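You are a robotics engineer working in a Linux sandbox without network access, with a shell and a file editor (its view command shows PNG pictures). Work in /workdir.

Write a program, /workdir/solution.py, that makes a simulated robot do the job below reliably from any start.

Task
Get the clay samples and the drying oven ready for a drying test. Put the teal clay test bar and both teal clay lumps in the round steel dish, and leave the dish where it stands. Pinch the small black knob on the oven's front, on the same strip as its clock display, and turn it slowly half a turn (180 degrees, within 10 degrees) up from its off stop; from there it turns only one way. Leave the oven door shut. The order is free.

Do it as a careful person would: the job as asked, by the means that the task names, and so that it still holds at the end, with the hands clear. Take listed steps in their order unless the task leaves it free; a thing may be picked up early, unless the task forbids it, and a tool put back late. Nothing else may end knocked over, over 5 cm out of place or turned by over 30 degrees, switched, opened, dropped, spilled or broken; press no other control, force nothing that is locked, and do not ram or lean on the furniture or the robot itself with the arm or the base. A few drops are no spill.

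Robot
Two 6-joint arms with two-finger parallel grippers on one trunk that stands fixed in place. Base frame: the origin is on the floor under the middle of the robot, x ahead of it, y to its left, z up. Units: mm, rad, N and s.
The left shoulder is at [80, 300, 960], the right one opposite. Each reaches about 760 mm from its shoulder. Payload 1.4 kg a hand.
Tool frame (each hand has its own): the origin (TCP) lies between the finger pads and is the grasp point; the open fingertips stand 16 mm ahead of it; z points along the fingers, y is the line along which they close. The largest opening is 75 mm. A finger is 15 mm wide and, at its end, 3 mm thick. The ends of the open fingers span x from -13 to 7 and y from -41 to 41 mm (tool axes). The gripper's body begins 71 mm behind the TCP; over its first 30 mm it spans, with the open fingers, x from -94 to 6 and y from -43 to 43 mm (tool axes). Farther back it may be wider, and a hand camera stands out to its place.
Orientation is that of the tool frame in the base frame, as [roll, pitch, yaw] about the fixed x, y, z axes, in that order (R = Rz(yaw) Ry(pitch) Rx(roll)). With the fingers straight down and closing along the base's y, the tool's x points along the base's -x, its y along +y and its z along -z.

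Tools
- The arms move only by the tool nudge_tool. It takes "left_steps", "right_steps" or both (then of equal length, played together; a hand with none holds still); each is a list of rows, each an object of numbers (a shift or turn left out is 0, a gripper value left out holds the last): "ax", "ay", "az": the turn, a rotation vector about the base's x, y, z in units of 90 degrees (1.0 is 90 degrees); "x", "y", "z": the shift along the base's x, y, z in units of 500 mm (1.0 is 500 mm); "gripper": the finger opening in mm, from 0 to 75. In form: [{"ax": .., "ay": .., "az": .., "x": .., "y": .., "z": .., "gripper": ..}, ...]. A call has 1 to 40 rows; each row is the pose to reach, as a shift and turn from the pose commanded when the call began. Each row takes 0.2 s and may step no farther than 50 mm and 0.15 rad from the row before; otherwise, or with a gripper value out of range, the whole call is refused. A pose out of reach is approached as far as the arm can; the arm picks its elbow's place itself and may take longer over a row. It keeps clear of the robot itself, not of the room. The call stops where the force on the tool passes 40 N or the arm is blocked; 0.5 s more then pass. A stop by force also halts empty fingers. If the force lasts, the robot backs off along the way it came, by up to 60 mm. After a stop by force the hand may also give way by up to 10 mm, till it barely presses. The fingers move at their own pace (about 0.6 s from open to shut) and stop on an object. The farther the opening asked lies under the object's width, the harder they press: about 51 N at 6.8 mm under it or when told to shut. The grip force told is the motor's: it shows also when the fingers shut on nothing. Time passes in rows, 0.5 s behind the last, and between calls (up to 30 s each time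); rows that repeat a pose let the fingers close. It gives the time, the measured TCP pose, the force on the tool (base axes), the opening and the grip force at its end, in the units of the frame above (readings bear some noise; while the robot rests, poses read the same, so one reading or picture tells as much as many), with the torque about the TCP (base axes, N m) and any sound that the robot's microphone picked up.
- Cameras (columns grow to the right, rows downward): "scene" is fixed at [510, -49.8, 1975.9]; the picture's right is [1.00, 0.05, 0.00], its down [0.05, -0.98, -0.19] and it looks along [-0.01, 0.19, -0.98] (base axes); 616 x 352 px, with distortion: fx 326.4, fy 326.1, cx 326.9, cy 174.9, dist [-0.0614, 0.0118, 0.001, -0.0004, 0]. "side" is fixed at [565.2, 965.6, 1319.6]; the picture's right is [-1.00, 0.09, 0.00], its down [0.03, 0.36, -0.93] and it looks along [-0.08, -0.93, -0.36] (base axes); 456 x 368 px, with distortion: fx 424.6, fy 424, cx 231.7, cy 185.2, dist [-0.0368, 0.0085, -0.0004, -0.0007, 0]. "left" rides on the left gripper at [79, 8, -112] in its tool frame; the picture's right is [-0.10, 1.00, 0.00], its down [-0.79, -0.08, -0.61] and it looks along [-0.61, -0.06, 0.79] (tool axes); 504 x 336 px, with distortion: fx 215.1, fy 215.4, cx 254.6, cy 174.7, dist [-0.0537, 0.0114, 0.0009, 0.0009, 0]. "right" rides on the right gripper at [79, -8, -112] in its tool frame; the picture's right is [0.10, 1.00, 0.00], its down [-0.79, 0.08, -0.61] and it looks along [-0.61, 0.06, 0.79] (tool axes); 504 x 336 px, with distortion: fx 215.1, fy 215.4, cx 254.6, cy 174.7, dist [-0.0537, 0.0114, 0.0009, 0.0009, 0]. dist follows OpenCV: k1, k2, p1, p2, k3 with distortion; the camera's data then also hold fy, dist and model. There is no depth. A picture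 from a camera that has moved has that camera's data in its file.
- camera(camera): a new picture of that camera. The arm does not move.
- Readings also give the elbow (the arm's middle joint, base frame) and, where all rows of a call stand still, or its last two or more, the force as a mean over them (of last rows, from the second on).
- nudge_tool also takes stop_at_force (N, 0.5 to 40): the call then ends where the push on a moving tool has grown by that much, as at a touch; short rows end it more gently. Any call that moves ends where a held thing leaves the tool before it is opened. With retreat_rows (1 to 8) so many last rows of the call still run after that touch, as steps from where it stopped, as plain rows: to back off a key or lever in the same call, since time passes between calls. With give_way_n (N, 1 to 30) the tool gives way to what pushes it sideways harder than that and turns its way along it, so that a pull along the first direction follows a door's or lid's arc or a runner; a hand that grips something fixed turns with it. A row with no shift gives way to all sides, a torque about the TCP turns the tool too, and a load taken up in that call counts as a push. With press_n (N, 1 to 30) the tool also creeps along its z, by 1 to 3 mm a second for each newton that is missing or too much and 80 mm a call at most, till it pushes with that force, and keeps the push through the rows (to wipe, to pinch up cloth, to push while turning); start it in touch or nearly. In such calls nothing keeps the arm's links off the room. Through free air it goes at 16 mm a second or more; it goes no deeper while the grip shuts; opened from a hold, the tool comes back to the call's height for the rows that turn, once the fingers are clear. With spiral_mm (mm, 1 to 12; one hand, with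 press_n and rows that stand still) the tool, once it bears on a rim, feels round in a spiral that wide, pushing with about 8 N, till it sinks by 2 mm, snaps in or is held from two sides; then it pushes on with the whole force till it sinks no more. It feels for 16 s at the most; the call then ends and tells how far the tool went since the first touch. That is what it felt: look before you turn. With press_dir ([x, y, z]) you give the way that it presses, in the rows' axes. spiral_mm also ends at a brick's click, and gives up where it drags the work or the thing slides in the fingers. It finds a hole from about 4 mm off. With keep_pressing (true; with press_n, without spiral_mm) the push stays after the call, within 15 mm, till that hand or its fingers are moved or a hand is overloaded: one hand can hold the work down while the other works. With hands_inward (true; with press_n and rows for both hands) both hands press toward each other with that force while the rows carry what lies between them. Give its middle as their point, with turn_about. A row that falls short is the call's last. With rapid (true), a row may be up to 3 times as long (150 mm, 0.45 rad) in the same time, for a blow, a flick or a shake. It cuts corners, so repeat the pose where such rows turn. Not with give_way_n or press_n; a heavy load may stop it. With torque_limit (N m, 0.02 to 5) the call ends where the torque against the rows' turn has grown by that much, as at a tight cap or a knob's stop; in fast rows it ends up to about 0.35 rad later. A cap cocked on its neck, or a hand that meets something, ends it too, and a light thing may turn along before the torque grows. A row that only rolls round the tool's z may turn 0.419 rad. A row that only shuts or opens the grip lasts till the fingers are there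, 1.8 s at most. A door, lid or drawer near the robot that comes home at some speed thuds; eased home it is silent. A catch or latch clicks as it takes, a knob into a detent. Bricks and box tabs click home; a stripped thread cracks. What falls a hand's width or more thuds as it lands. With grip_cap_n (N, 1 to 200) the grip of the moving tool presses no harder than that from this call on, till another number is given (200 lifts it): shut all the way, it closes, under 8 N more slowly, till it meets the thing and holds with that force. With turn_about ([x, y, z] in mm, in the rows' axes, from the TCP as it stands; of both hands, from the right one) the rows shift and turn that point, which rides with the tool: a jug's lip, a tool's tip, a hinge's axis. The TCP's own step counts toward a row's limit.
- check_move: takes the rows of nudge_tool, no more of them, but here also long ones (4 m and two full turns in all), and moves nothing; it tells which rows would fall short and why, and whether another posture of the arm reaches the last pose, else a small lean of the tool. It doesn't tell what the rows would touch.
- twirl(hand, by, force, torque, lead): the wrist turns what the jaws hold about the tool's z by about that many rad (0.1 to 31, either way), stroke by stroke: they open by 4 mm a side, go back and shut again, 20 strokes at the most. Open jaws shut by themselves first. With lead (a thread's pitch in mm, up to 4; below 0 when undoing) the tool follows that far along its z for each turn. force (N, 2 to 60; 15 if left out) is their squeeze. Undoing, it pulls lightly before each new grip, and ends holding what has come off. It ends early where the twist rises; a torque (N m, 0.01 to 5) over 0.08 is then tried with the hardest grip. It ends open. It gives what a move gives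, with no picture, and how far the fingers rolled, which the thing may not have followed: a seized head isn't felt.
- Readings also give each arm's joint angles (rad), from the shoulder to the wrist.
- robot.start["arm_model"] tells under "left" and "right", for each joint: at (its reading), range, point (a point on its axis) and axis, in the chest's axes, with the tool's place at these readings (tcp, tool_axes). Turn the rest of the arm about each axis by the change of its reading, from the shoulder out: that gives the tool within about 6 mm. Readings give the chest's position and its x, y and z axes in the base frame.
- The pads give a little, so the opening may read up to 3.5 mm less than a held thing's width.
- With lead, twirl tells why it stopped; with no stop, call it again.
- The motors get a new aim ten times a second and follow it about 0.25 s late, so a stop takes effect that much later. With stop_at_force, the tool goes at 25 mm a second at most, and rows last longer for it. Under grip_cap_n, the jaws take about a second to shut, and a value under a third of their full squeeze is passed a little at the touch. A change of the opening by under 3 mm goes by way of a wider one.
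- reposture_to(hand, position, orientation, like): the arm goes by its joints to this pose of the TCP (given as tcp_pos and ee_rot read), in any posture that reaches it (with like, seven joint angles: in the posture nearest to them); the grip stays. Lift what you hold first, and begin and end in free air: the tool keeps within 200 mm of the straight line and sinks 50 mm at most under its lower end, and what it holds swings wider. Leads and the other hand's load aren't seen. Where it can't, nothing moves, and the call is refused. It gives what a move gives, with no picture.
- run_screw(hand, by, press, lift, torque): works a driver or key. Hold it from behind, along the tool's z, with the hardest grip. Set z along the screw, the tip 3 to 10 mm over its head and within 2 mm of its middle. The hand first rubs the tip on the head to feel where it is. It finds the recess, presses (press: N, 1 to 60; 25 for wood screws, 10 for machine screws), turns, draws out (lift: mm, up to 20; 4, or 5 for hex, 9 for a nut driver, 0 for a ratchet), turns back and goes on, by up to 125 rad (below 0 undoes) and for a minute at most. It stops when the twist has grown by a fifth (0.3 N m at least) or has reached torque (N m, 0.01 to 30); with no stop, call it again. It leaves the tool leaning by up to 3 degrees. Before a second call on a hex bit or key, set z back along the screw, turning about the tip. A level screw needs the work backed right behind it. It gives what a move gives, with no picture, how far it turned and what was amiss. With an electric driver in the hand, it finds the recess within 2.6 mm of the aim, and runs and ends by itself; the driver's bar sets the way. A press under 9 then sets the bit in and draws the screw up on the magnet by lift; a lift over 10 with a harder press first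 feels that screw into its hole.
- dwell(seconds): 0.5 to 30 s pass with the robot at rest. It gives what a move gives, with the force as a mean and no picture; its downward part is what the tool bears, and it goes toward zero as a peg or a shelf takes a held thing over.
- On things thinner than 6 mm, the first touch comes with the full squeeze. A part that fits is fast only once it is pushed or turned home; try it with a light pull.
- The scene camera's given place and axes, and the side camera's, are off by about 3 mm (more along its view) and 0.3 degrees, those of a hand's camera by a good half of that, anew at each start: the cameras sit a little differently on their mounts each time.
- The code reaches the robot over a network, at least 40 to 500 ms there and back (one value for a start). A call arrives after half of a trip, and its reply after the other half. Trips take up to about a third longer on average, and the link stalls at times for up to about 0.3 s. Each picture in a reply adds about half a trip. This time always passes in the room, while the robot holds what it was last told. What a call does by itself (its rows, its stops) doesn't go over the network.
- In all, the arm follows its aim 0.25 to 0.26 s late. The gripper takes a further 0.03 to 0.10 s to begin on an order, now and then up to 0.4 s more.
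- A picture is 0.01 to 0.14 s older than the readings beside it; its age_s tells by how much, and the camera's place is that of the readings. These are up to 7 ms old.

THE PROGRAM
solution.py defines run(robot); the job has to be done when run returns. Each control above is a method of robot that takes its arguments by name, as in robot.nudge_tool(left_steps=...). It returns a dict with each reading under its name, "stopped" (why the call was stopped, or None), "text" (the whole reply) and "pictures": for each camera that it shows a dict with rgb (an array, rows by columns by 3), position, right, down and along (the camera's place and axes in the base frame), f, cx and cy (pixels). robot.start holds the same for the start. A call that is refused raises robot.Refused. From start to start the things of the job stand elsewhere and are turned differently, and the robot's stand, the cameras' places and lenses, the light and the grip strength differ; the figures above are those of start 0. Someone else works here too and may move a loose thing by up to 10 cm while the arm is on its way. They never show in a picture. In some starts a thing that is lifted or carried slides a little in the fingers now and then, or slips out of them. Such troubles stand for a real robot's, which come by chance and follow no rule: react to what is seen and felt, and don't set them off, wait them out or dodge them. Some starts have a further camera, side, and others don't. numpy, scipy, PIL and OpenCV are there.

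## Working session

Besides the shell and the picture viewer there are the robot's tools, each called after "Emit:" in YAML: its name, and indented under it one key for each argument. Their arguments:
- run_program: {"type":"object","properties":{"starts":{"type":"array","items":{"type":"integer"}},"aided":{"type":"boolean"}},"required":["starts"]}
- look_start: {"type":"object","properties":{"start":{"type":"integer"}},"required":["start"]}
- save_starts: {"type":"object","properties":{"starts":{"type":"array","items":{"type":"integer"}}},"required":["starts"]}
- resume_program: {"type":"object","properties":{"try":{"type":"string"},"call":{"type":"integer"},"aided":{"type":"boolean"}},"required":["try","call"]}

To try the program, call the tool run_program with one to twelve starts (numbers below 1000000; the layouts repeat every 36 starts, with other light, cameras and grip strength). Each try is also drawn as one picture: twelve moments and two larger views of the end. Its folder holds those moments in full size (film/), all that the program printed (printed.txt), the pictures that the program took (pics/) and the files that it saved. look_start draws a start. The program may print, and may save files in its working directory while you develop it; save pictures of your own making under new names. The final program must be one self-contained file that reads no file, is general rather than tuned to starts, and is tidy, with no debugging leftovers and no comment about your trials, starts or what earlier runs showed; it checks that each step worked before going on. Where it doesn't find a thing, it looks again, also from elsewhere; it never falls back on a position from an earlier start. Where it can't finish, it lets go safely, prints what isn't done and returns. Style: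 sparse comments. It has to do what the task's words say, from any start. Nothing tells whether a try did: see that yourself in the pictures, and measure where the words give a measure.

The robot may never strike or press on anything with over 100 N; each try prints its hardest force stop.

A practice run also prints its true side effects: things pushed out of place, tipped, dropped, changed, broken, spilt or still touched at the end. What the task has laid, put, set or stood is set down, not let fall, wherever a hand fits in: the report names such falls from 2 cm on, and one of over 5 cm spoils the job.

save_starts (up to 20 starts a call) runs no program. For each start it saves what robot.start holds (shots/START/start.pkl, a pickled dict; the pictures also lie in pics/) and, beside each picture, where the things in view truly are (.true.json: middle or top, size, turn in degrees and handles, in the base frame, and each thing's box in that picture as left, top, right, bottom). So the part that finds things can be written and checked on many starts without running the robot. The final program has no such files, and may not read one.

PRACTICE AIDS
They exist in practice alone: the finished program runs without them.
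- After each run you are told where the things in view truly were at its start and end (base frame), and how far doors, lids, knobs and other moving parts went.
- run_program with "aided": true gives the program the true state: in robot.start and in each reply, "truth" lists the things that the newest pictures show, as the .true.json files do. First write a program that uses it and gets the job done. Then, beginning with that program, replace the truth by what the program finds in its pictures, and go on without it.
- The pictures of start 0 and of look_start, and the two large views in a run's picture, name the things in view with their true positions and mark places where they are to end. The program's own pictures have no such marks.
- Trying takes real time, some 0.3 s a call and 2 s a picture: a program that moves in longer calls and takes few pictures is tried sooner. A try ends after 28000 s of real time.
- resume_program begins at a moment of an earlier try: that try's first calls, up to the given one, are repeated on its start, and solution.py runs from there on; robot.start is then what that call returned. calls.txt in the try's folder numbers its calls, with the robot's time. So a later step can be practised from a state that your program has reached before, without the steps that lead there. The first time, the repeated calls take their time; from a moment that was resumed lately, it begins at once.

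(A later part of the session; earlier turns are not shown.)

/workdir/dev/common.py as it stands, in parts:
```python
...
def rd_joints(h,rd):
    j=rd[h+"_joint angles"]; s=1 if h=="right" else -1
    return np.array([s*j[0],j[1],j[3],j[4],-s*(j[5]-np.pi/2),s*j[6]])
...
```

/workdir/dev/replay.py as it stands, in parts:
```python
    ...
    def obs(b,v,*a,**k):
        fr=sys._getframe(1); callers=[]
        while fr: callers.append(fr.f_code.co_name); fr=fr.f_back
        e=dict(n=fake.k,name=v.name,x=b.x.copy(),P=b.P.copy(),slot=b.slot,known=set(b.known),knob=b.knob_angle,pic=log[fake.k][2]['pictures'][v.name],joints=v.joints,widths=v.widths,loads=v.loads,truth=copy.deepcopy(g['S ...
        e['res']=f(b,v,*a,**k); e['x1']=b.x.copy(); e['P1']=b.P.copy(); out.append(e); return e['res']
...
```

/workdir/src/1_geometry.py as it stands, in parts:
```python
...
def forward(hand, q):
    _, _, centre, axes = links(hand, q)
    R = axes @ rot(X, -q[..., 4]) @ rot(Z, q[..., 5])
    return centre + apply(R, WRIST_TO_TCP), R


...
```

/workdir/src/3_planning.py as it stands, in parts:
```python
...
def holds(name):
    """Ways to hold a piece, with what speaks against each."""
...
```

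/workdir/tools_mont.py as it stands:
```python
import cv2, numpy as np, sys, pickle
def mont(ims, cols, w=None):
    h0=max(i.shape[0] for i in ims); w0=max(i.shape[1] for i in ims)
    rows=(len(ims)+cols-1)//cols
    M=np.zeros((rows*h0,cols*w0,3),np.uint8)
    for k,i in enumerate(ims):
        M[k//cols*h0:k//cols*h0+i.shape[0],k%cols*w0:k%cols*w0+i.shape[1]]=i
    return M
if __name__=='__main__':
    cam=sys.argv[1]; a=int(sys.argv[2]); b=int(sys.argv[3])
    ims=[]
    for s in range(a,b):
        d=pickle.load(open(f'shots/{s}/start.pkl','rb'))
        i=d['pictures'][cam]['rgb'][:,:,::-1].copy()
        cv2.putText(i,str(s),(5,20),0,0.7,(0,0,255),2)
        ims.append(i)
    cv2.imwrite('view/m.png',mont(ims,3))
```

Emit:
resume_program:
  try: "022_start27"
  call: 116
  aided: true

```text
start 27: the program ran to its end; ended at 188 s after 13 calls; force stops 0; side effects: test bar is still touched; picture: runs/028_start27/film.png
truly, at the start (base frame, mm): clay test bar middle [634.0, -34.0, 912.0], turned -108.0 degrees; steel parts dish middle [601.0, -274.0, 921.0], turned -119.0 degrees; clay lump middle [557.0, 45.0, 909.0], turned 166.0 degrees; clay lump middle [579.0, 203.0, 910.0], turned 65.0 degrees; drying oven heat dial middle [704.0, -340.0, 972.0], turned to 0.0 degrees (shut 0.0, open 270.0); bench scale tare button middle [776.0, 320.0, 964.0], slid to -0.0 (shut 0.0, open 2.0)
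truly, at the end (base frame, mm): clay test bar middle [589.0, -268.0, 968.0], turned -121.0 degrees; steel parts dish middle [601.0, -274.0, 921.0], turned -119.0 degrees; clay lump middle [632.0, -282.0, 923.0], turned 135.0 degrees; clay lump middle [579.0, 203.0, 910.0], turned 65.0 degrees; drying oven heat dial middle [704.0, -340.0, 972.0], turned to 0.0 degrees (shut 0.0, open 270.0); drying oven door middle [721.0, -183.0, 1255.0], turned to 0.0 degrees (shut 0.0, open 110.0); bench scale tare button middle [776.0, 320.0, 964.0], slid to -0.0 (shut 0.0, open 2.0)
truly, parts that move: drying oven heat dial turns from 0 (shut) to 270 (open) degrees: 0 at the start, 0 to 0 on the way, 0 at the end; bench scale tare button slides from 0 (shut) to 2 (open) mm: -0 at the start, -0 to -0 on the way, -0 at the end; drying oven door turns from 0 (shut) to 110 (open) degrees: 0 at the start, 0 to 0 on the way, 0 at the end
2 178.5 [649.1, -17.8, 926.5] [0.374, 1.087, 0.0, 0.6, 0.658, 1.096, -0.796] [([632.0, -31.0, 916.0], -108.0), ([601.0, -274.0, 921.0], -119.0)]
4 179.5 [644.1, -36.1, 934.5] [0.347, 0.998, 0.0, 0.733, 0.623, 1.091, -0.799] [([626.0, -51.0, 917.0], -109.0), ([601.0, -274.0, 921.0], -119.0)]
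5 180.2 [638.5, -49.6, 940.6] [0.33, 0.955, 0.0, 0.78, 0.642, 1.084, -0.808] [([628.0, -61.0, 936.0], -109.0), ([601.0, -274.0, 921.0], -119.0)]
6 181.0 [637.3, -63.4, 946.7] [0.309, 0.908, 0.0, 0.845, 0.621, 1.079, -0.817] [([628.0, -75.0, 943.0], -110.0), ([601.0, -274.0, 921.0], -119.0)]
7 181.7 [633.1, -81.9, 947.4] [0.278, 0.852, 0.0, 0.941, 0.59, 1.063, -0.824] [([625.0, -96.0, 944.0], -111.0), ([601.0, -274.0, 921.0], -119.0)]
8 182.6 [626.8, -100.6, 960.1] [0.248, 0.791, 0.0, 0.995, 0.606, 1.052, -0.838] [([619.0, -114.0, 958.0], -112.0), ([601.0, -274.0, 921.0], -119.0)]
9 183.3 [619.3, -116.1, 974.1] [0.223, 0.742, 0.0, 1.021, 0.642, 1.038, -0.857] [([612.0, -130.0, 971.0], -112.0), ([601.0, -274.0, 921.0], -119.0)]
10 184.1 [615.0, -138.2, 983.9] [0.185, 0.689, 0.0, 1.072, 0.648, 1.031, -0.867] [([607.0, -151.0, 981.0], -114.0), ([601.0, -274.0, 921.0], -119.0)]
11 184.8 [611.5, -159.8, 984.6] [0.147, 0.651, 0.0, 1.127, 0.637, 1.019, -0.878] [([604.0, -174.0, 982.0], -115.0), ([601.0, -274.0, 921.0], -119.0)]
12 185.6 [607.6, -181.8, 984.4] [0.105, 0.618, 0.0, 1.178, 0.63, 1.005, -0.894] [([600.0, -196.0, 982.0], -116.0), ([601.0, -274.0, 921.0], -119.0)]
14 186.6 [601.5, -217.2, 985.1] [0.038, 0.579, 0.0, 1.23, 0.641, 0.986, -0.918] [([593.0, -232.0, 983.0], -119.0), ([601.0, -274.0, 921.0], -119.0)]
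16 187.5 [598.6, -237.1, 975.1] [-0.002, 0.578, 0.0, 1.264, 0.635, 0.974, -0.935] [([590.0, -252.0, 973.0], -120.0), ([601.0, -274.0, 921.0], -119.0)]
18 188.5 [597.3, -253.2, 970.5] [-0.033, 0.574, 0.0, 1.285, 0.632, 0.969, -0.951] [([589.0, -268.0, 968.0], -121.0), ([601.0, -274.0, 921.0], -119.0)]
```

```bash
cd /workdir && python3 - <<'E'
import pickle
kw=pickle.load(open('/workdir/runs/022_start27/log.pkl','rb'))[119][1]
open('/workdir/solution.py','w').write('''import numpy as np
from scipy.spatial.transform import Rotation as Ro
ROWS=%r
def run(robot):
    H='right'
    P=np.array([[0,0,0]]+[[r[k] for k in 'xyz'] for r in ROWS]); P[1:,2]=0.03; R=Ro.from_rotvec(np.array([[0,0,0]]+[[r['a'+k] for k in 'xyz'] for r in ROWS])*np.pi/2)
    i=0
    def show(tag,rd):
        T={t['name']:t for t in rd['truth']}; b=T['clay test bar']
        return '%%s j %%s d %%s'%%(tag,np.round(np.array(rd[H+'_joint angles'])[[1,3,4]],3),np.round(np.array(b['centre'])-rd[H+'_tcp_pos']))
    for j in [4,6,8,9,10,11,12,13,14,16,18,16,14,13,12,11,10,9,8,6,18,8,4]:
        ks=range(i+1,j+1) if j>i else range(i-1,j-1,-1)
        rows=[dict(zip(('x','y','z','ax','ay','az'),np.r_[P[k]-P[i],(R[k]*R[i].inv()).as_rotvec()/(np.pi/2)].tolist())) for k in ks]
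        a=show(j,robot.nudge_tool(**{H+'_steps':rows})); i=j
        print(a,show('|',robot.dwell(seconds=0.5)),show('|',robot.dwell(seconds=1.5)))
'''%(kw['right_steps'],))
E
```

```text
(no output)
```

Emit:
resume_program:
  try: "022_start27"
  call: 118
  aided: true

```text
start 27: the program ran to its end; ended at 279 s after 69 calls; force stops 0; side effects: dish was pushed out of place; test bar is still touched; picture: runs/029_start27/film.png
truly, at the start (base frame, mm): clay test bar middle [634.0, -34.0, 912.0], turned -108.0 degrees; steel parts dish middle [601.0, -274.0, 921.0], turned -119.0 degrees; clay lump middle [557.0, 45.0, 909.0], turned 166.0 degrees; clay lump middle [579.0, 203.0, 910.0], turned 65.0 degrees; drying oven heat dial middle [704.0, -340.0, 972.0], turned to 0.0 degrees (shut 0.0, open 270.0); bench scale tare button middle [776.0, 320.0, 964.0], slid to -0.0 (shut 0.0, open 2.0)
truly, at the end (base frame, mm): clay test bar middle [586.0, -260.0, 994.0], turned -119.0 degrees; steel parts dish middle [596.0, -314.0, 921.0], turned -83.0 degrees; clay lump middle [625.0, -303.0, 923.0], turned 173.0 degrees; clay lump middle [579.0, 203.0, 910.0], turned 65.0 degrees; drying oven heat dial middle [704.0, -340.0, 972.0], turned to 0.0 degrees (shut 0.0, open 270.0); drying oven door middle [721.0, -183.0, 1255.0], turned to 0.0 degrees (shut 0.0, open 110.0); bench scale tare button middle [776.0, 320.0, 964.0], slid to -0.0 (shut 0.0, open 2.0)
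truly, parts that move: drying oven heat dial turns from 0 (shut) to 270 (open) degrees: 0 at the start, 0 to 0 on the way, 0 at the end; bench scale tare button slides from 0 (shut) to 2 (open) mm: -0 at the start, -0 to -0 on the way, -0 at the end; drying oven door turns from 0 (shut) to 110 (open) degrees: 0 at the start, 0 to 0 on the way, 0 at the end
4.] | j [0.731 0.951 0.724] d [ -7. -15.  -4.]
10 j [0.794 0.848 0.752] d [ -8. -13.  -4.] | j [0.796 0.845 0.754] d [ -8. -14.  -4.] | j [0.796 0.845 0.754] d [ -8. -15.  -4.]
11 j [0.878 0.693 0.806] d [ -9. -14.  -4.] | j [0.878 0.691 0.808] d [ -9. -14.  -4.] | j [0.878 0.693 0.808] d [ -9. -14.  -5.]
12 j [1.    0.504 0.925] d [ -3. -12.  20.] | j [1.012 0.489 0.92 ] d [-13. -16.  -9.] | j [1.012 0.49  0.92 ] d [-13. -16.  -9.]
13 j [1.087 0.328 0.998] d [ -4. -14.  13.] | j [1.108 0.314 0.988] d [-12. -16.   6.] | j [1.108 0.323 0.988] d [-19. -19. -12.]
14 j [1.072 0.309 0.965] d [-17. -18. -27.] | j [1.079 0.319 0.977] d [ -8. -15.  -6.] | j [1.079 0.311 0.979] d [ -8. -15.  -6.]
16 j [1.084 0.298 0.972] d [ -8. -14. -20.] | j [1.089 0.3   0.984] d [ -2. -13.  -8.] | j [1.089 0.29  0.984] d [  2. -11.  -0.]
18 j [1.089 0.29  0.969] d [ -1. -12. -25.] | j [1.096 0.278 0.986] d [  7. -10.   2.] | j [1.096 0.276 0.986] d [  7. -10.   2.]
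16 j [1.031 0.489 0.909] d [ 4. -6. 23.] | j [1.03  0.466 0.909] d [ 4. -7. 43.] | j [1.03  0.476 0.908] d [-15. -13. -10.]
14 j [0.887 0.712 0.763] d [-24. -17. -36.] | j [0.873 0.726 0.773] d [-10. -13.  -7.] | j [0.873 0.716 0.773] d [-10. -12.  -5.]
13 j [0.845 0.81  0.761] d [ -8. -11.  -5.] | j [0.845 0.805 0.761] d [ -8. -12.  -6.] | j [0.845 0.805 0.761] d [ -8. -12.  -5.]
12 j [0.812 0.86  0.744] d [ -8. -12.  -5.] | j [0.812 0.86  0.745] d [ -8. -12.  -5.] | j [0.812 0.86  0.745] d [ -8. -12.  -5.]
11 j [0.766 0.935 0.719] d [ -8. -12.  -5.] | j [0.768 0.935 0.719] d [ -8. -12.  -5.] | j [0.766 0.935 0.719] d [ -8. -12.  -5.]
10 j [0.707 1.035 0.686] d [ -6. -12.  -5.] | j [0.707 1.035 0.686] d [ -8. -12.  -5.] | j [0.707 1.037 0.686] d [ -8. -12.  -5.]
9 j [0.665 1.096 0.679] d [ -7. -14.  -4.] | j [0.665 1.096 0.679] d [ -7. -13.  -4.] | j [0.663 1.096 0.679] d [ -7. -13.  -4.]
8 j [0.627 1.157 0.67 ] d [ -7. -14.  -4.] | j [0.625 1.157 0.67 ] d [ -7. -14.  -4.] | j [0.625 1.157 0.67 ] d [ -7. -14.  -4.]
6 j [0.574 1.223 0.679] d [ -6. -15.  -4.] | j [0.574 1.223 0.679] d [ -6. -15.  -4.] | j [0.574 1.223 0.679] d [ -7. -15.  -4.]
18 j [1.08  0.354 0.969] d [ 6. -9. 45.] | j [1.098 0.34  0.963] d [ 7. -9. 66.] | j [1.098 0.351 0.96 ] d [-20. -19. -12.]
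8 j [0.574 1.206 0.588] d [-58. -20. -86.] | j [0.578 1.204 0.606] d [-30. -17. -48.] | j [0.578 1.196 0.606] d [ -7. -13.  -4.]
4 j [0.525 1.269 0.658] d [ -6. -15.  -4.] | j [0.527 1.269 0.658] d [ -7. -15.  -4.] | j [0.525 1.271 0.658] d [ -6. -16.  -4.]
```

```bash
cd /workdir && cat > dev/t_model.py <<'E'
from common import *
H=[]
for d in sorted(glob.glob('/workdir/runs/0[12]*')):
    if not os.path.exists(d+'/obs.pkl') or d[14:17]<'014': continue
    log=pickle.load(open(d+'/log.pkl','rb')); O=pickle.load(open(d+'/obs.pkl','rb'))
    for h in HANDS:
        cur=[]
        for n,(name,kw,rd) in enumerate(log):
            if name!='nudge_tool' or h+'_steps' not in kw or not rd.get('truth'): continue
            q=rd_joints(h,rd); p,R=forward(h,q)
            T=[t for t in rd['truth'] if 'clay' in t['name']]
            if not T: continue
            t=min(T,key=lambda t:np.linalg.norm(np.array(t['centre'])-p))
            if rd[h+'_finger_force']>15 and rd[h+'_gripper_width']>20 and np.linalg.norm(np.array(t['centre'])-p)<70:
                e=[e for e in O if e['n']<=n][-1]; x=e['x1']; off=x[e['slot'][h]]+x[e['slot'][h+' play']]
                cur.append(dict(n=n,q=q,c=np.array(t['centre']),off=off,base=x[e['slot'][h]],name=t['name'],rows=len(kw[h+'_steps']),F=np.array(rd[h+'_ft_force'])))
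            elif cur: H.append((d[14:],h,cur)); cur=[]
pickle.dump(H,open('/workdir/dev/holds.pkl','wb')); print(len(H))
E
cd dev && python3 t_model.py && cat > /tmp/t5.py <<'E'
import sys; sys.path.insert(0,'/workdir/dev')
from common import *
H=pickle.load(open('/workdir/dev/holds.pkl','rb')); A=[];B=[];Q=[]
for run,h,c in H:
    if len(c)<4: continue
    a=c[1]; k=max(range(2,len(c)),key=lambda i:np.linalg.norm(c[i]['c']-a['c'])*(c[i]['c'][2]>945 or 0.5)); b=c[k]
    if np.linalg.norm(b['c']-a['c'])<80 or a['c'][2]<917: continue
    off=a['base']; r=[]
    for s in (a,b):
        p0,R0=forward(h,s['q']); p,R=forward(h,s['q']+off); r.append(((s['c']-p0)@R,(s['c']-p)@R,R))
    A.append(r[1][2]@(r[1][0]-r[0][0])); B.append(r[1][2]@(r[1][1]-r[0][1])); Q.append((a['q'][2],b['q'][2]))
A,B,Q=map(np.array,(A,B,Q)); print(len(A))
for tag,m in (('bent',Q.min(1)>0.75),('stretched',Q.min(1)<=0.75)):
    print(tag,m.sum(),'reading: rms',np.sqrt((A[m]**2).mean(0)),'med',np.median(abs(A[m]),0),' belief: rms',np.sqrt((B[m]**2).mean(0)),'med',np.median(abs(B[m]),0))
E
python3 /tmp/t5.py
```

```text
209
145
bent 58 reading: rms [2.18 4.13 2.89] med [1.36 2.27 1.69]  belief: rms [2.3  3.58 2.15] med [1.36 1.82 1.53]
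stretched 87 reading: rms [2.86 3.89 3.13] med [1.66 2.39 1.81]  belief: rms [3.47 3.14 3.52] med [1.77 2.27 1.67]
```

```bash
cd /workdir && cat build.sh && wc -l src/* && cat src/1_geometry.py && cat src/4_motion.py
```

```text
#!/bin/bash
cd /workdir
python3 - "$@" <<'P'
import sys,glob
s='\n\n'.join(open(f).read() for f in sorted(glob.glob('src/*.py'))+(['dev/hook.py']+['dev/%s.py'%a for a in sys.argv[2:]] if sys.argv[1:2]==['dev'] else []))
compile(s,'solution.py','exec'); open('solution.py','w').write(s); print(s.count('\n'),'lines')
P
  203 src/1_geometry.py
  472 src/2_vision.py
  318 src/3_planning.py
  150 src/4_motion.py
  414 src/5_job.py
 1557 total
"""Puts the clay bar and both lumps in the steel dish and turns the oven's knob half a turn."""
import itertools
from collections import namedtuple
from contextlib import suppress

import cv2
import numpy as np
from scipy.spatial.transform import Rotation

rad = np.radians
X, Y, Z = np.eye(3)
HANDS = ("left", "right")
LUMPS = ("first lump", "second lump")
KINDS = (("bar",), LUMPS)
CLAY = ("bar",) + LUMPS

# The workplace in the oven's frame: origin on the floor under the knob's root, x into the oven.
BENCH_Z, BENCH_FRONT, BENCH_END, WALL_Y = 900.0, -227.0, -158.6, -355.0
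KNOB_Z, KNOB_R, KNOB_BODY, KNOB_FIN = 972.0, 16.6, 15.2, 25.4
STRIP = ((0, 600), (-85, 407), (900, 1028))
DOOR = ((-10, 600), (-85, 407), (1028, 1476))
HANDLE = ((-71, 0), (-55, -35), (1158, 1354))
SCALE = ((20, 450), (560, 900), (900, 1010))
KNOB = ((-KNOB_FIN, 0), (-KNOB_R, KNOB_R), (KNOB_Z - KNOB_R, KNOB_Z + KNOB_R))
BENCH = ((BENCH_FRONT, 600), (BENCH_END, 2000), (0, BENCH_Z))
BAR = ((-50, 50), (-15, 15), (BENCH_Z, BENCH_Z + 25))
LUMP_R, LUMP_H = 21.0, 24.0
DISH_R, DISH_FLOOR_R, DISH_H, DISH_FLOOR = 74.0, 64.0, 42.0, 13.0

# Joints in this order: azimuth, shoulder, elbow, wrist pitch, wrist swing, roll.
UPPER, FORE, BEND, WRIST, SHOULDER = 264.0, 252.3, 0.2402, 73.8, 20.0
WRIST_TO_TCP = np.array([44.1, 0.0, 166.5])
ARM_BASE = {"left": np.array([60.0, 300.0, 960.0]), "right": np.array([60.0, -300.0, 960.0])}
Q_LOW = np.array([-2.4, -1.4, 0.52, -1.43, -1.43, -1.93])
Q_HIGH = np.array([2.4, 1.95, 2.9, 1.43, 1.43, 1.93])
FOLDED = np.array([0, -0.55, 2.3, 0.25, 0, 0])
TRUNK = ((-200, 150), (-420, 420), (0, 920))
MAST = ((-100, 40), (-40, 40), (0, 2000))
PINCH = np.array([-1.0, 0.0, 8.0])
OPEN = 75.0


def rot(axis, angle):
    """Rotation matrices about a unit axis for an array of angles."""
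    k = np.cross(np.eye(3), axis)
    a = np.asarray(angle, float)[..., None, None]
    return np.eye(3) + np.sin(a) * k + (1 - np.cos(a)) * (k @ k)


def apply(R, v):
    return (R @ np.asarray(v, float)[..., None])[..., 0]


def turn_between(R0, R1):
    return Rotation.from_matrix(R1 @ np.swapaxes(R0, -1, -2)).as_rotvec()


def wrap(angle, period=2 * np.pi):
    return (angle + period / 2) % period - period / 2


def grid(*axes):
    return [a.ravel() for a in np.meshgrid(*axes, indexing="ij")]


def corners(*spans):
    return np.array(list(itertools.product(*spans)), float)


def ring(radius, z, n):
    a = np.arange(n) * 2 * np.pi / n
    return np.c_[radius * np.cos(a), radius * np.sin(a), np.full(n, z)]


def tool(heading, tilt, lean=0.0):
    """Fingers down, tilted towards the heading, then leant sideways about the heading."""
    return rot(Z, heading) @ rot(X, lean) @ rot(Y, np.pi - np.asarray(tilt))


def links(hand, q):
    """Elbow, wrist pitch joint, wrist centre, and the axes of the link between the last two."""
    az, q2, q3, q4 = np.moveaxis(q, -1, 0)[:4]
    out = apply(rot(Z, az), X)

    def along(a):
        return out * np.sin(a)[..., None] + Z * np.cos(a)[..., None]

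    elbow = ARM_BASE[hand] + SHOULDER * out + UPPER * along(q2)
    pitch = elbow + FORE * along(q2 + q3 - BEND)
    return elbow, pitch, pitch + WRIST * along(q2 + q3 + q4), rot(Z, az) @ rot(Y, q2 + q3 + q4)


def forward(hand, q):
    _, _, centre, axes = links(hand, q)
    R = axes @ rot(X, -q[..., 4]) @ rot(Z, q[..., 5])
    return centre + apply(R, WRIST_TO_TCP), R


def inverse(hand, p, R, nearest=False):
    """Joints for tool poses; where out of reach, nan or the stretched arm that comes nearest."""
    w = p - apply(R, WRIST_TO_TCP) - ARM_BASE[hand]
    az = np.arctan2(w[..., 1], w[..., 0])
    A = rot(Z, -az) @ R
    swing = np.arcsin(np.clip(A[..., 1, 2], -1, 1))
    pitch = np.arctan2(A[..., 0, 2], A[..., 2, 2]) % (2 * np.pi)
    B = rot(X, swing) @ rot(Y, -pitch) @ A
    r = np.hypot(w[..., 0], w[..., 1]) - SHOULDER - WRIST * np.sin(pitch)
    h = w[..., 2] - WRIST * np.cos(pitch)
    c = (r * r + h * h - UPPER**2 - FORE**2) / (2 * UPPER * FORE)
    e = np.arccos(np.clip(c, -1, np.cos(Q_LOW[2] - BEND)) if nearest else np.where(abs(c) <= 1, c, np.nan))
    q2 = np.arctan2(r, h) - np.arctan2(FORE * np.sin(e), UPPER + FORE * np.cos(e))
    return np.stack([az, q2, e + BEND, pitch - q2 - e - BEND, swing,
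                     np.arctan2(B[..., 1, 0], B[..., 0, 0])], -1)


def joint_room(q):
    return np.nan_to_num(np.minimum(q - Q_LOW, Q_HIGH - q), nan=-1.0).min(-1)


# A finger's outline in the tool frame: x, z and its thickness there.
FINGER = np.array([[7, 16, 3], [-5, 16, 3], [7, 4, 4], [-16, 5, 4], [7, -9, 6], [-30, -9, 6],
                   [7, -21, 12], [7, -33, 17], [-48, -26, 10], [7, -45, 23], [-66, -40, 13],
                   [7, -65, 23], [-40, -65, 23], [-80, -50, 12], [-94, -57, 12], [-94, -66, 12]], float)
# The rest of the hand as spheres: x, y, z, radius.
BODY = np.array([[x, y, z, 3] for x in (-91, 3) for y in (-41, 0, 41) for z in (-68, -90)]
                + [[-44, 0, z, 31] for z in (-100, -130, -160, -190)] + [[-84, 0, -102, 14]]
                + [[x, 4, -120, 8] for x in (0, 20, 40, 60)]
                + [[x, y, z, 1] for x, z in ((70, -119), (88, -105), (103, -124), (84, -138))
                   for y in (-4, 20)], float)


def finger_points(width, side):
    x, z, thick = FINGER.T
    return np.r_[np.c_[x, np.full_like(x, side * width / 2), z], np.c_[x, side * (width / 2 + thick), z]]


def arm_spheres(hand, q, width):
    """Centres (..., n, 3) and radii of the spheres that cover an arm, and how sure each place is."""
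    p, R = forward(hand, q)
    elbow, pitch, centre, axes = links(hand, q)
    body = BODY[:, :3] * (1, 1 if hand == "left" else -1, 1)
    local = np.r_[finger_points(width, 1), finger_points(width, -1), body]
    motor = [centre + apply(axes, (x, 0, 0)) for x in (-55, -70)]
    arm = np.stack(motor + [pitch] + [pitch + f * (elbow - pitch) for f in (0.25, 0.5, 0.75, 1)], -2)
    points = np.concatenate([p[..., None, :] + local @ np.swapaxes(R, -1, -2), arm], -2)
    radii = np.r_[np.zeros(4 * len(FINGER)), BODY[:, 3], 44, 42, 48, 45, 45, 50, 55]
    doubt = np.r_[1.5 + 0.033 * np.hypot(local[:, 0], local[:, 2] - 10), np.full(7, 7.0)]
    return points, radii, doubt


def box_distance(P, box):
    d = np.stack([np.maximum(lo - P[..., i], P[..., i] - hi) for i, (lo, hi) in enumerate(box)])
    return np.linalg.norm(np.maximum(d, 0), axis=0) + np.minimum(d.max(0), 0)


def frame(place):
    """Axes and origin for a place: x, y, yaw, rise above the bench, and pitch."""
    R, pivot = rot(Z, place[2]) @ rot(Y, place[4]), (BENCH_Z + 12) * Z
    return R, (place[0], place[1], place[3]) + pivot - R @ pivot


def into(P, place):
    R, origin = frame(place)
    return (P - origin) @ R


def out_of(P, place):
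    R, origin = frame(place)
    return np.asarray(P, float) @ R.T + origin


def thing_distance(P, name, place):
    """Distance of points to the dish's wall or to a piece of clay."""
    if name == "bar":
        return box_distance(into(P, place), BAR)
    r, h = np.hypot(P[..., 0] - place[0], P[..., 1] - place[1]), P[..., 2] - BENCH_Z - place[3]
    if name == "dish":
        foot, slope = DISH_FLOOR_R - 1, DISH_R - DISH_FLOOR_R
        f = np.clip(((r - foot) * slope + h * DISH_H) / (slope**2 + DISH_H**2), 0, 1)
        return np.hypot(r - foot - f * slope, h - f * DISH_H) - 1.5
    return np.hypot(np.maximum(r - LUMP_R + LUMP_H / 2, 0), h - LUMP_H / 2) - LUMP_H / 2


def spine(name, place, dish):
    """Points along a piece, and how far each is from the dish's middle."""
    along = np.linspace(-46, 46, 24) if name == "bar" else np.zeros(1)
    return along, np.linalg.norm(out_of(np.outer(along, X) + BENCH_Z * Z, place)[:, :2] - dish[:2], axis=1)


def lies_in(name, place, dish):
    return spine(name, place, dish)[1].max() < (DISH_R - 4 if name == "bar" else DISH_FLOOR_R)


def resting(name, place, dish):
    """Completes a place seen from above by the rise and pitch that the dish's floor and rim give it."""
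    along, r = spine(name, place, dish)
    if r.min() > DISH_FLOOR_R:
        return place
    ground = np.select([r < DISH_R - 4, r < DISH_R + 3], [DISH_FLOOR, DISH_H], 0)
    pitch = np.linspace(-0.7, 0.7, 29)
    rise = (ground + np.outer(np.tan(pitch), along)).max(1)
    k = np.argmin(rise + abs(pitch))
    return np.r_[place[:3], rise[k], pitch[k]]
class Trouble(Exception):
    """A step did not work out."""


class Arm:
    """Moves an arm by its true joint angles, leading each joint by its sag and its friction."""

    FRICTION = rad([0.2, 0.75, 0.42, 0.33, 0.3, 0.27])
    SAG_UNDER_BAR = rad([0, -0.55, -0.15, -0.6, 0, 0])

    def __init__(self, robot, belief, hand):
        self.robot, self.belief, self.hand = robot, belief, hand
        self.sag = np.zeros(6)
        self.weight = 0.0
        self.load = None
        self.calibrated = False
        self.read(robot.start)
        self.anchor()

    def read(self, reply):
        self.reading = j = reply[self.hand + "_joint angles"]
        side = 1 if self.hand == "right" else -1
        self.joints = np.array([side * j[0], j[1], j[3], j[4], side * (np.pi / 2 - j[5]), side * j[6]])
        self.width = reply[self.hand + "_gripper_width"]

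    @property
    def q(self):
        return self.joints + self.belief.offset(self.hand)

    @property
    def pose(self):
        return forward(self.hand, self.q)

    @property
    def front(self):
        """The outline of the load, or else of the fingers."""
        p, R = self.pose
        fingers = np.r_[finger_points(self.width, 1), finger_points(self.width, -1)]
        return p + (fingers if self.load is None else self.load) @ R.T

    def lead(self, joints, way):
        reach = np.linalg.norm((forward(self.hand, joints)[0] - ARM_BASE[self.hand])[:2])
        return self.sag + self.weight * self.SAG_UNDER_BAR + way * self.FRICTION * (1, reach / 550, 1, 1, 1, 1)

    def bent(self, joints):
        """Keeps the elbow from full stretch, where one more millimetre would throw it straight."""
        nearest = inverse(self.hand, *forward(self.hand, joints), nearest=True)
        return np.where(joints[..., 2:3] < Q_LOW[2], nearest, joints)

    def anchor(self):
        """Rows count from the last command: this commands the pose in which the arm stands."""
        self.aim = self.bent(self.joints)
        p, R = forward(self.hand, self.aim)
        with suppress(self.robot.Refused):
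            self.read(self.robot.reposture_to(hand=self.hand, position=p.tolist(), like=self.reading,
                                              orientation=Rotation.from_matrix(R).as_euler("xyz").tolist()))

    def send(self, aims, opening=None, **options):
        """Plays joint aims as rows; False if the robot found one of them out of reach."""
        aims = self.bent(aims)
        p, R = forward(self.hand, np.vstack([self.aim, aims]))
        steps = np.c_[(p[1:] - p[0]) / 500, turn_between(R[0], R[1:]) / (np.pi / 2)]
        grip = {} if opening is None else {"gripper": float(np.clip(opening, 0, OPEN))}
        rows = [dict(zip(("x", "y", "z", "ax", "ay", "az"), step), **grip) for step in steps.tolist()]
        try:
            reply, before = self.robot.nudge_tool(**{self.hand + "_steps": rows}, **options), self.joints
        except self.robot.Refused as refusal:
            raise Trouble(f"a move of the {self.hand} arm was refused ({refusal})") from refusal
        self.read(reply)
        self.belief.moved(self.hand, self.joints - before)
        self.aim = self.joints if reply["stopped"] else aims[-1]
        reached = not any("out of reach" in key for key in reply)
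        if not reached:
            self.anchor()
        if self.load is not None and (self.width < 15 or "left the tool" in str(reply["stopped"])):
            self.load, self.weight = None, 0.0
            raise Trouble(f"the {self.hand} hand has lost its load")
        if reply["stopped"]:
            raise Trouble(f"the {self.hand} arm was stopped ({reply['stopped']})")
        return reached

    def grip(self, opening, force=200):
        self.send(np.tile(self.aim, (4, 1)), opening, grip_cap_n=force)

    def follow(self, path, speed, opening=None):
        """Eases along a path of joint angles, at up to speed mm/s."""
        if not np.isfinite(path).all():
            raise Trouble(f"a pose is out of the {self.hand} arm's reach")
        time = np.r_[0, np.cumsum(np.maximum(self.effort(path, 300), 250 * abs(np.diff(path, axis=0)).max(1)))] / speed
        s = np.linspace(0, 1, int(np.ceil(1.4 * time[-1] / 0.2)) + 2)[1:]
        eased = (s - 0.4 * np.sin(2 * np.pi * s) / (2 * np.pi)) * time[-1]
        goals = np.array([np.interp(eased, time, joint) for joint in path.T]).T - self.belief.offset(self.hand)
        aims, at, way, start = [self.aim], self.joints, np.zeros(6), self.joints
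        for goal in goals:
            moving = abs(goal - at) > 2e-3
            way, at = np.where(moving, np.sign(goal - at), way), np.where(moving, goal, at)
            aim = np.where(moving, goal + self.lead(goal, way), aims[-1])
            parts = int(self.effort(np.array([aims[-1], aim]), 330)[0] / 45) + 1
            aims.extend(np.linspace(aims[-1], aim, parts + 1)[1:])
        for chunk in np.array_split(np.array(aims[1:]), (len(aims) + 38) // 40):
            if not self.send(chunk, opening):
                raise Trouble(f"the {self.hand} arm fell short")
        surprise = np.clip(self.aim - self.joints - self.lead(self.joints, way), -0.012, 0.012)
        self.sag += 0.35 * surprise * (way * (self.joints - start) > 0.03)

    def effort(self, path, lever):
        p, R = forward(self.hand, path)
        return np.maximum(np.linalg.norm(np.diff(p, axis=0), axis=1), lever * np.linalg.norm(turn_between(R[:-1], R[1:]), axis=1))

    def line(self, p, R, speed, opening=None):
        (p0, R0), s = self.pose, np.linspace(0, 1, 9)[:, None]
        turns = Rotation.from_rotvec(s * turn_between(R0, R)).as_matrix()
        self.follow(inverse(self.hand, p0 + s * (p - p0), turns @ R0, nearest=True), speed, opening)

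    def miss(self, p, R, q=None):
        """How far the tool is from a pose, with turns counted as millimetres too."""
        at, axes = forward(self.hand, self.q if q is None else q)
        return np.concatenate([p - at, 90 * turn_between(axes, R)], -1)

    def step(self, p, R):
        """A short, damped move towards a pose, which takes up most of the joints' friction."""
        miss = self.miss(p, R)
        J = (miss - self.miss(p, R, self.q + 1e-4 * np.eye(6))).T / 1e-4
        change = np.linalg.solve(J.T @ J + 30**2 * np.eye(6), J.T @ miss)
        way = np.sign(change) * (abs(change) * np.linalg.norm(J, axis=0) > 0.7)
        slack = way * np.clip(way * (self.joints + self.lead(self.joints, 0.8 * way) - self.aim), 0, 1.8 * self.FRICTION)
        aim = np.clip(self.aim + 0.95 * change + slack, *(self.joints + change + self.lead(self.joints, 0) + d for d in (-0.035, 0.035)))
        self.send(np.linspace(self.aim, aim, 3 + int(self.effort(np.array([self.aim, aim]), 330)[0] / 12))[1:])

    def press(self, p, R):
        """Leans lightly towards a pose that lies beyond a surface."""
        for _ in range(2):
            self.step(p, R)

    def settle(self, p, R, tolerance, tries=4):
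        """Corrects what friction has left of a move, and gives the distance that remains."""
        for _ in range(tries):
            if np.linalg.norm(self.miss(p, R)) < tolerance:
                break
            self.step(p, R)
        return np.linalg.norm(self.miss(p, R))

    def approach(self, p, R, tolerance):
        """Goes to a pose in short steps and stops where it is held up. Gives the distance left."""
        start = self.pose[0]
        for goal in np.linspace(start, p, int(np.linalg.norm(p - start) / 11) + 2)[1:]:
            self.step(goal, R)
            if self.settle(goal, R, 5, 2) > 7:
                return np.linalg.norm(self.miss(p, R))
        return self.settle(p, R, tolerance, 2)
```

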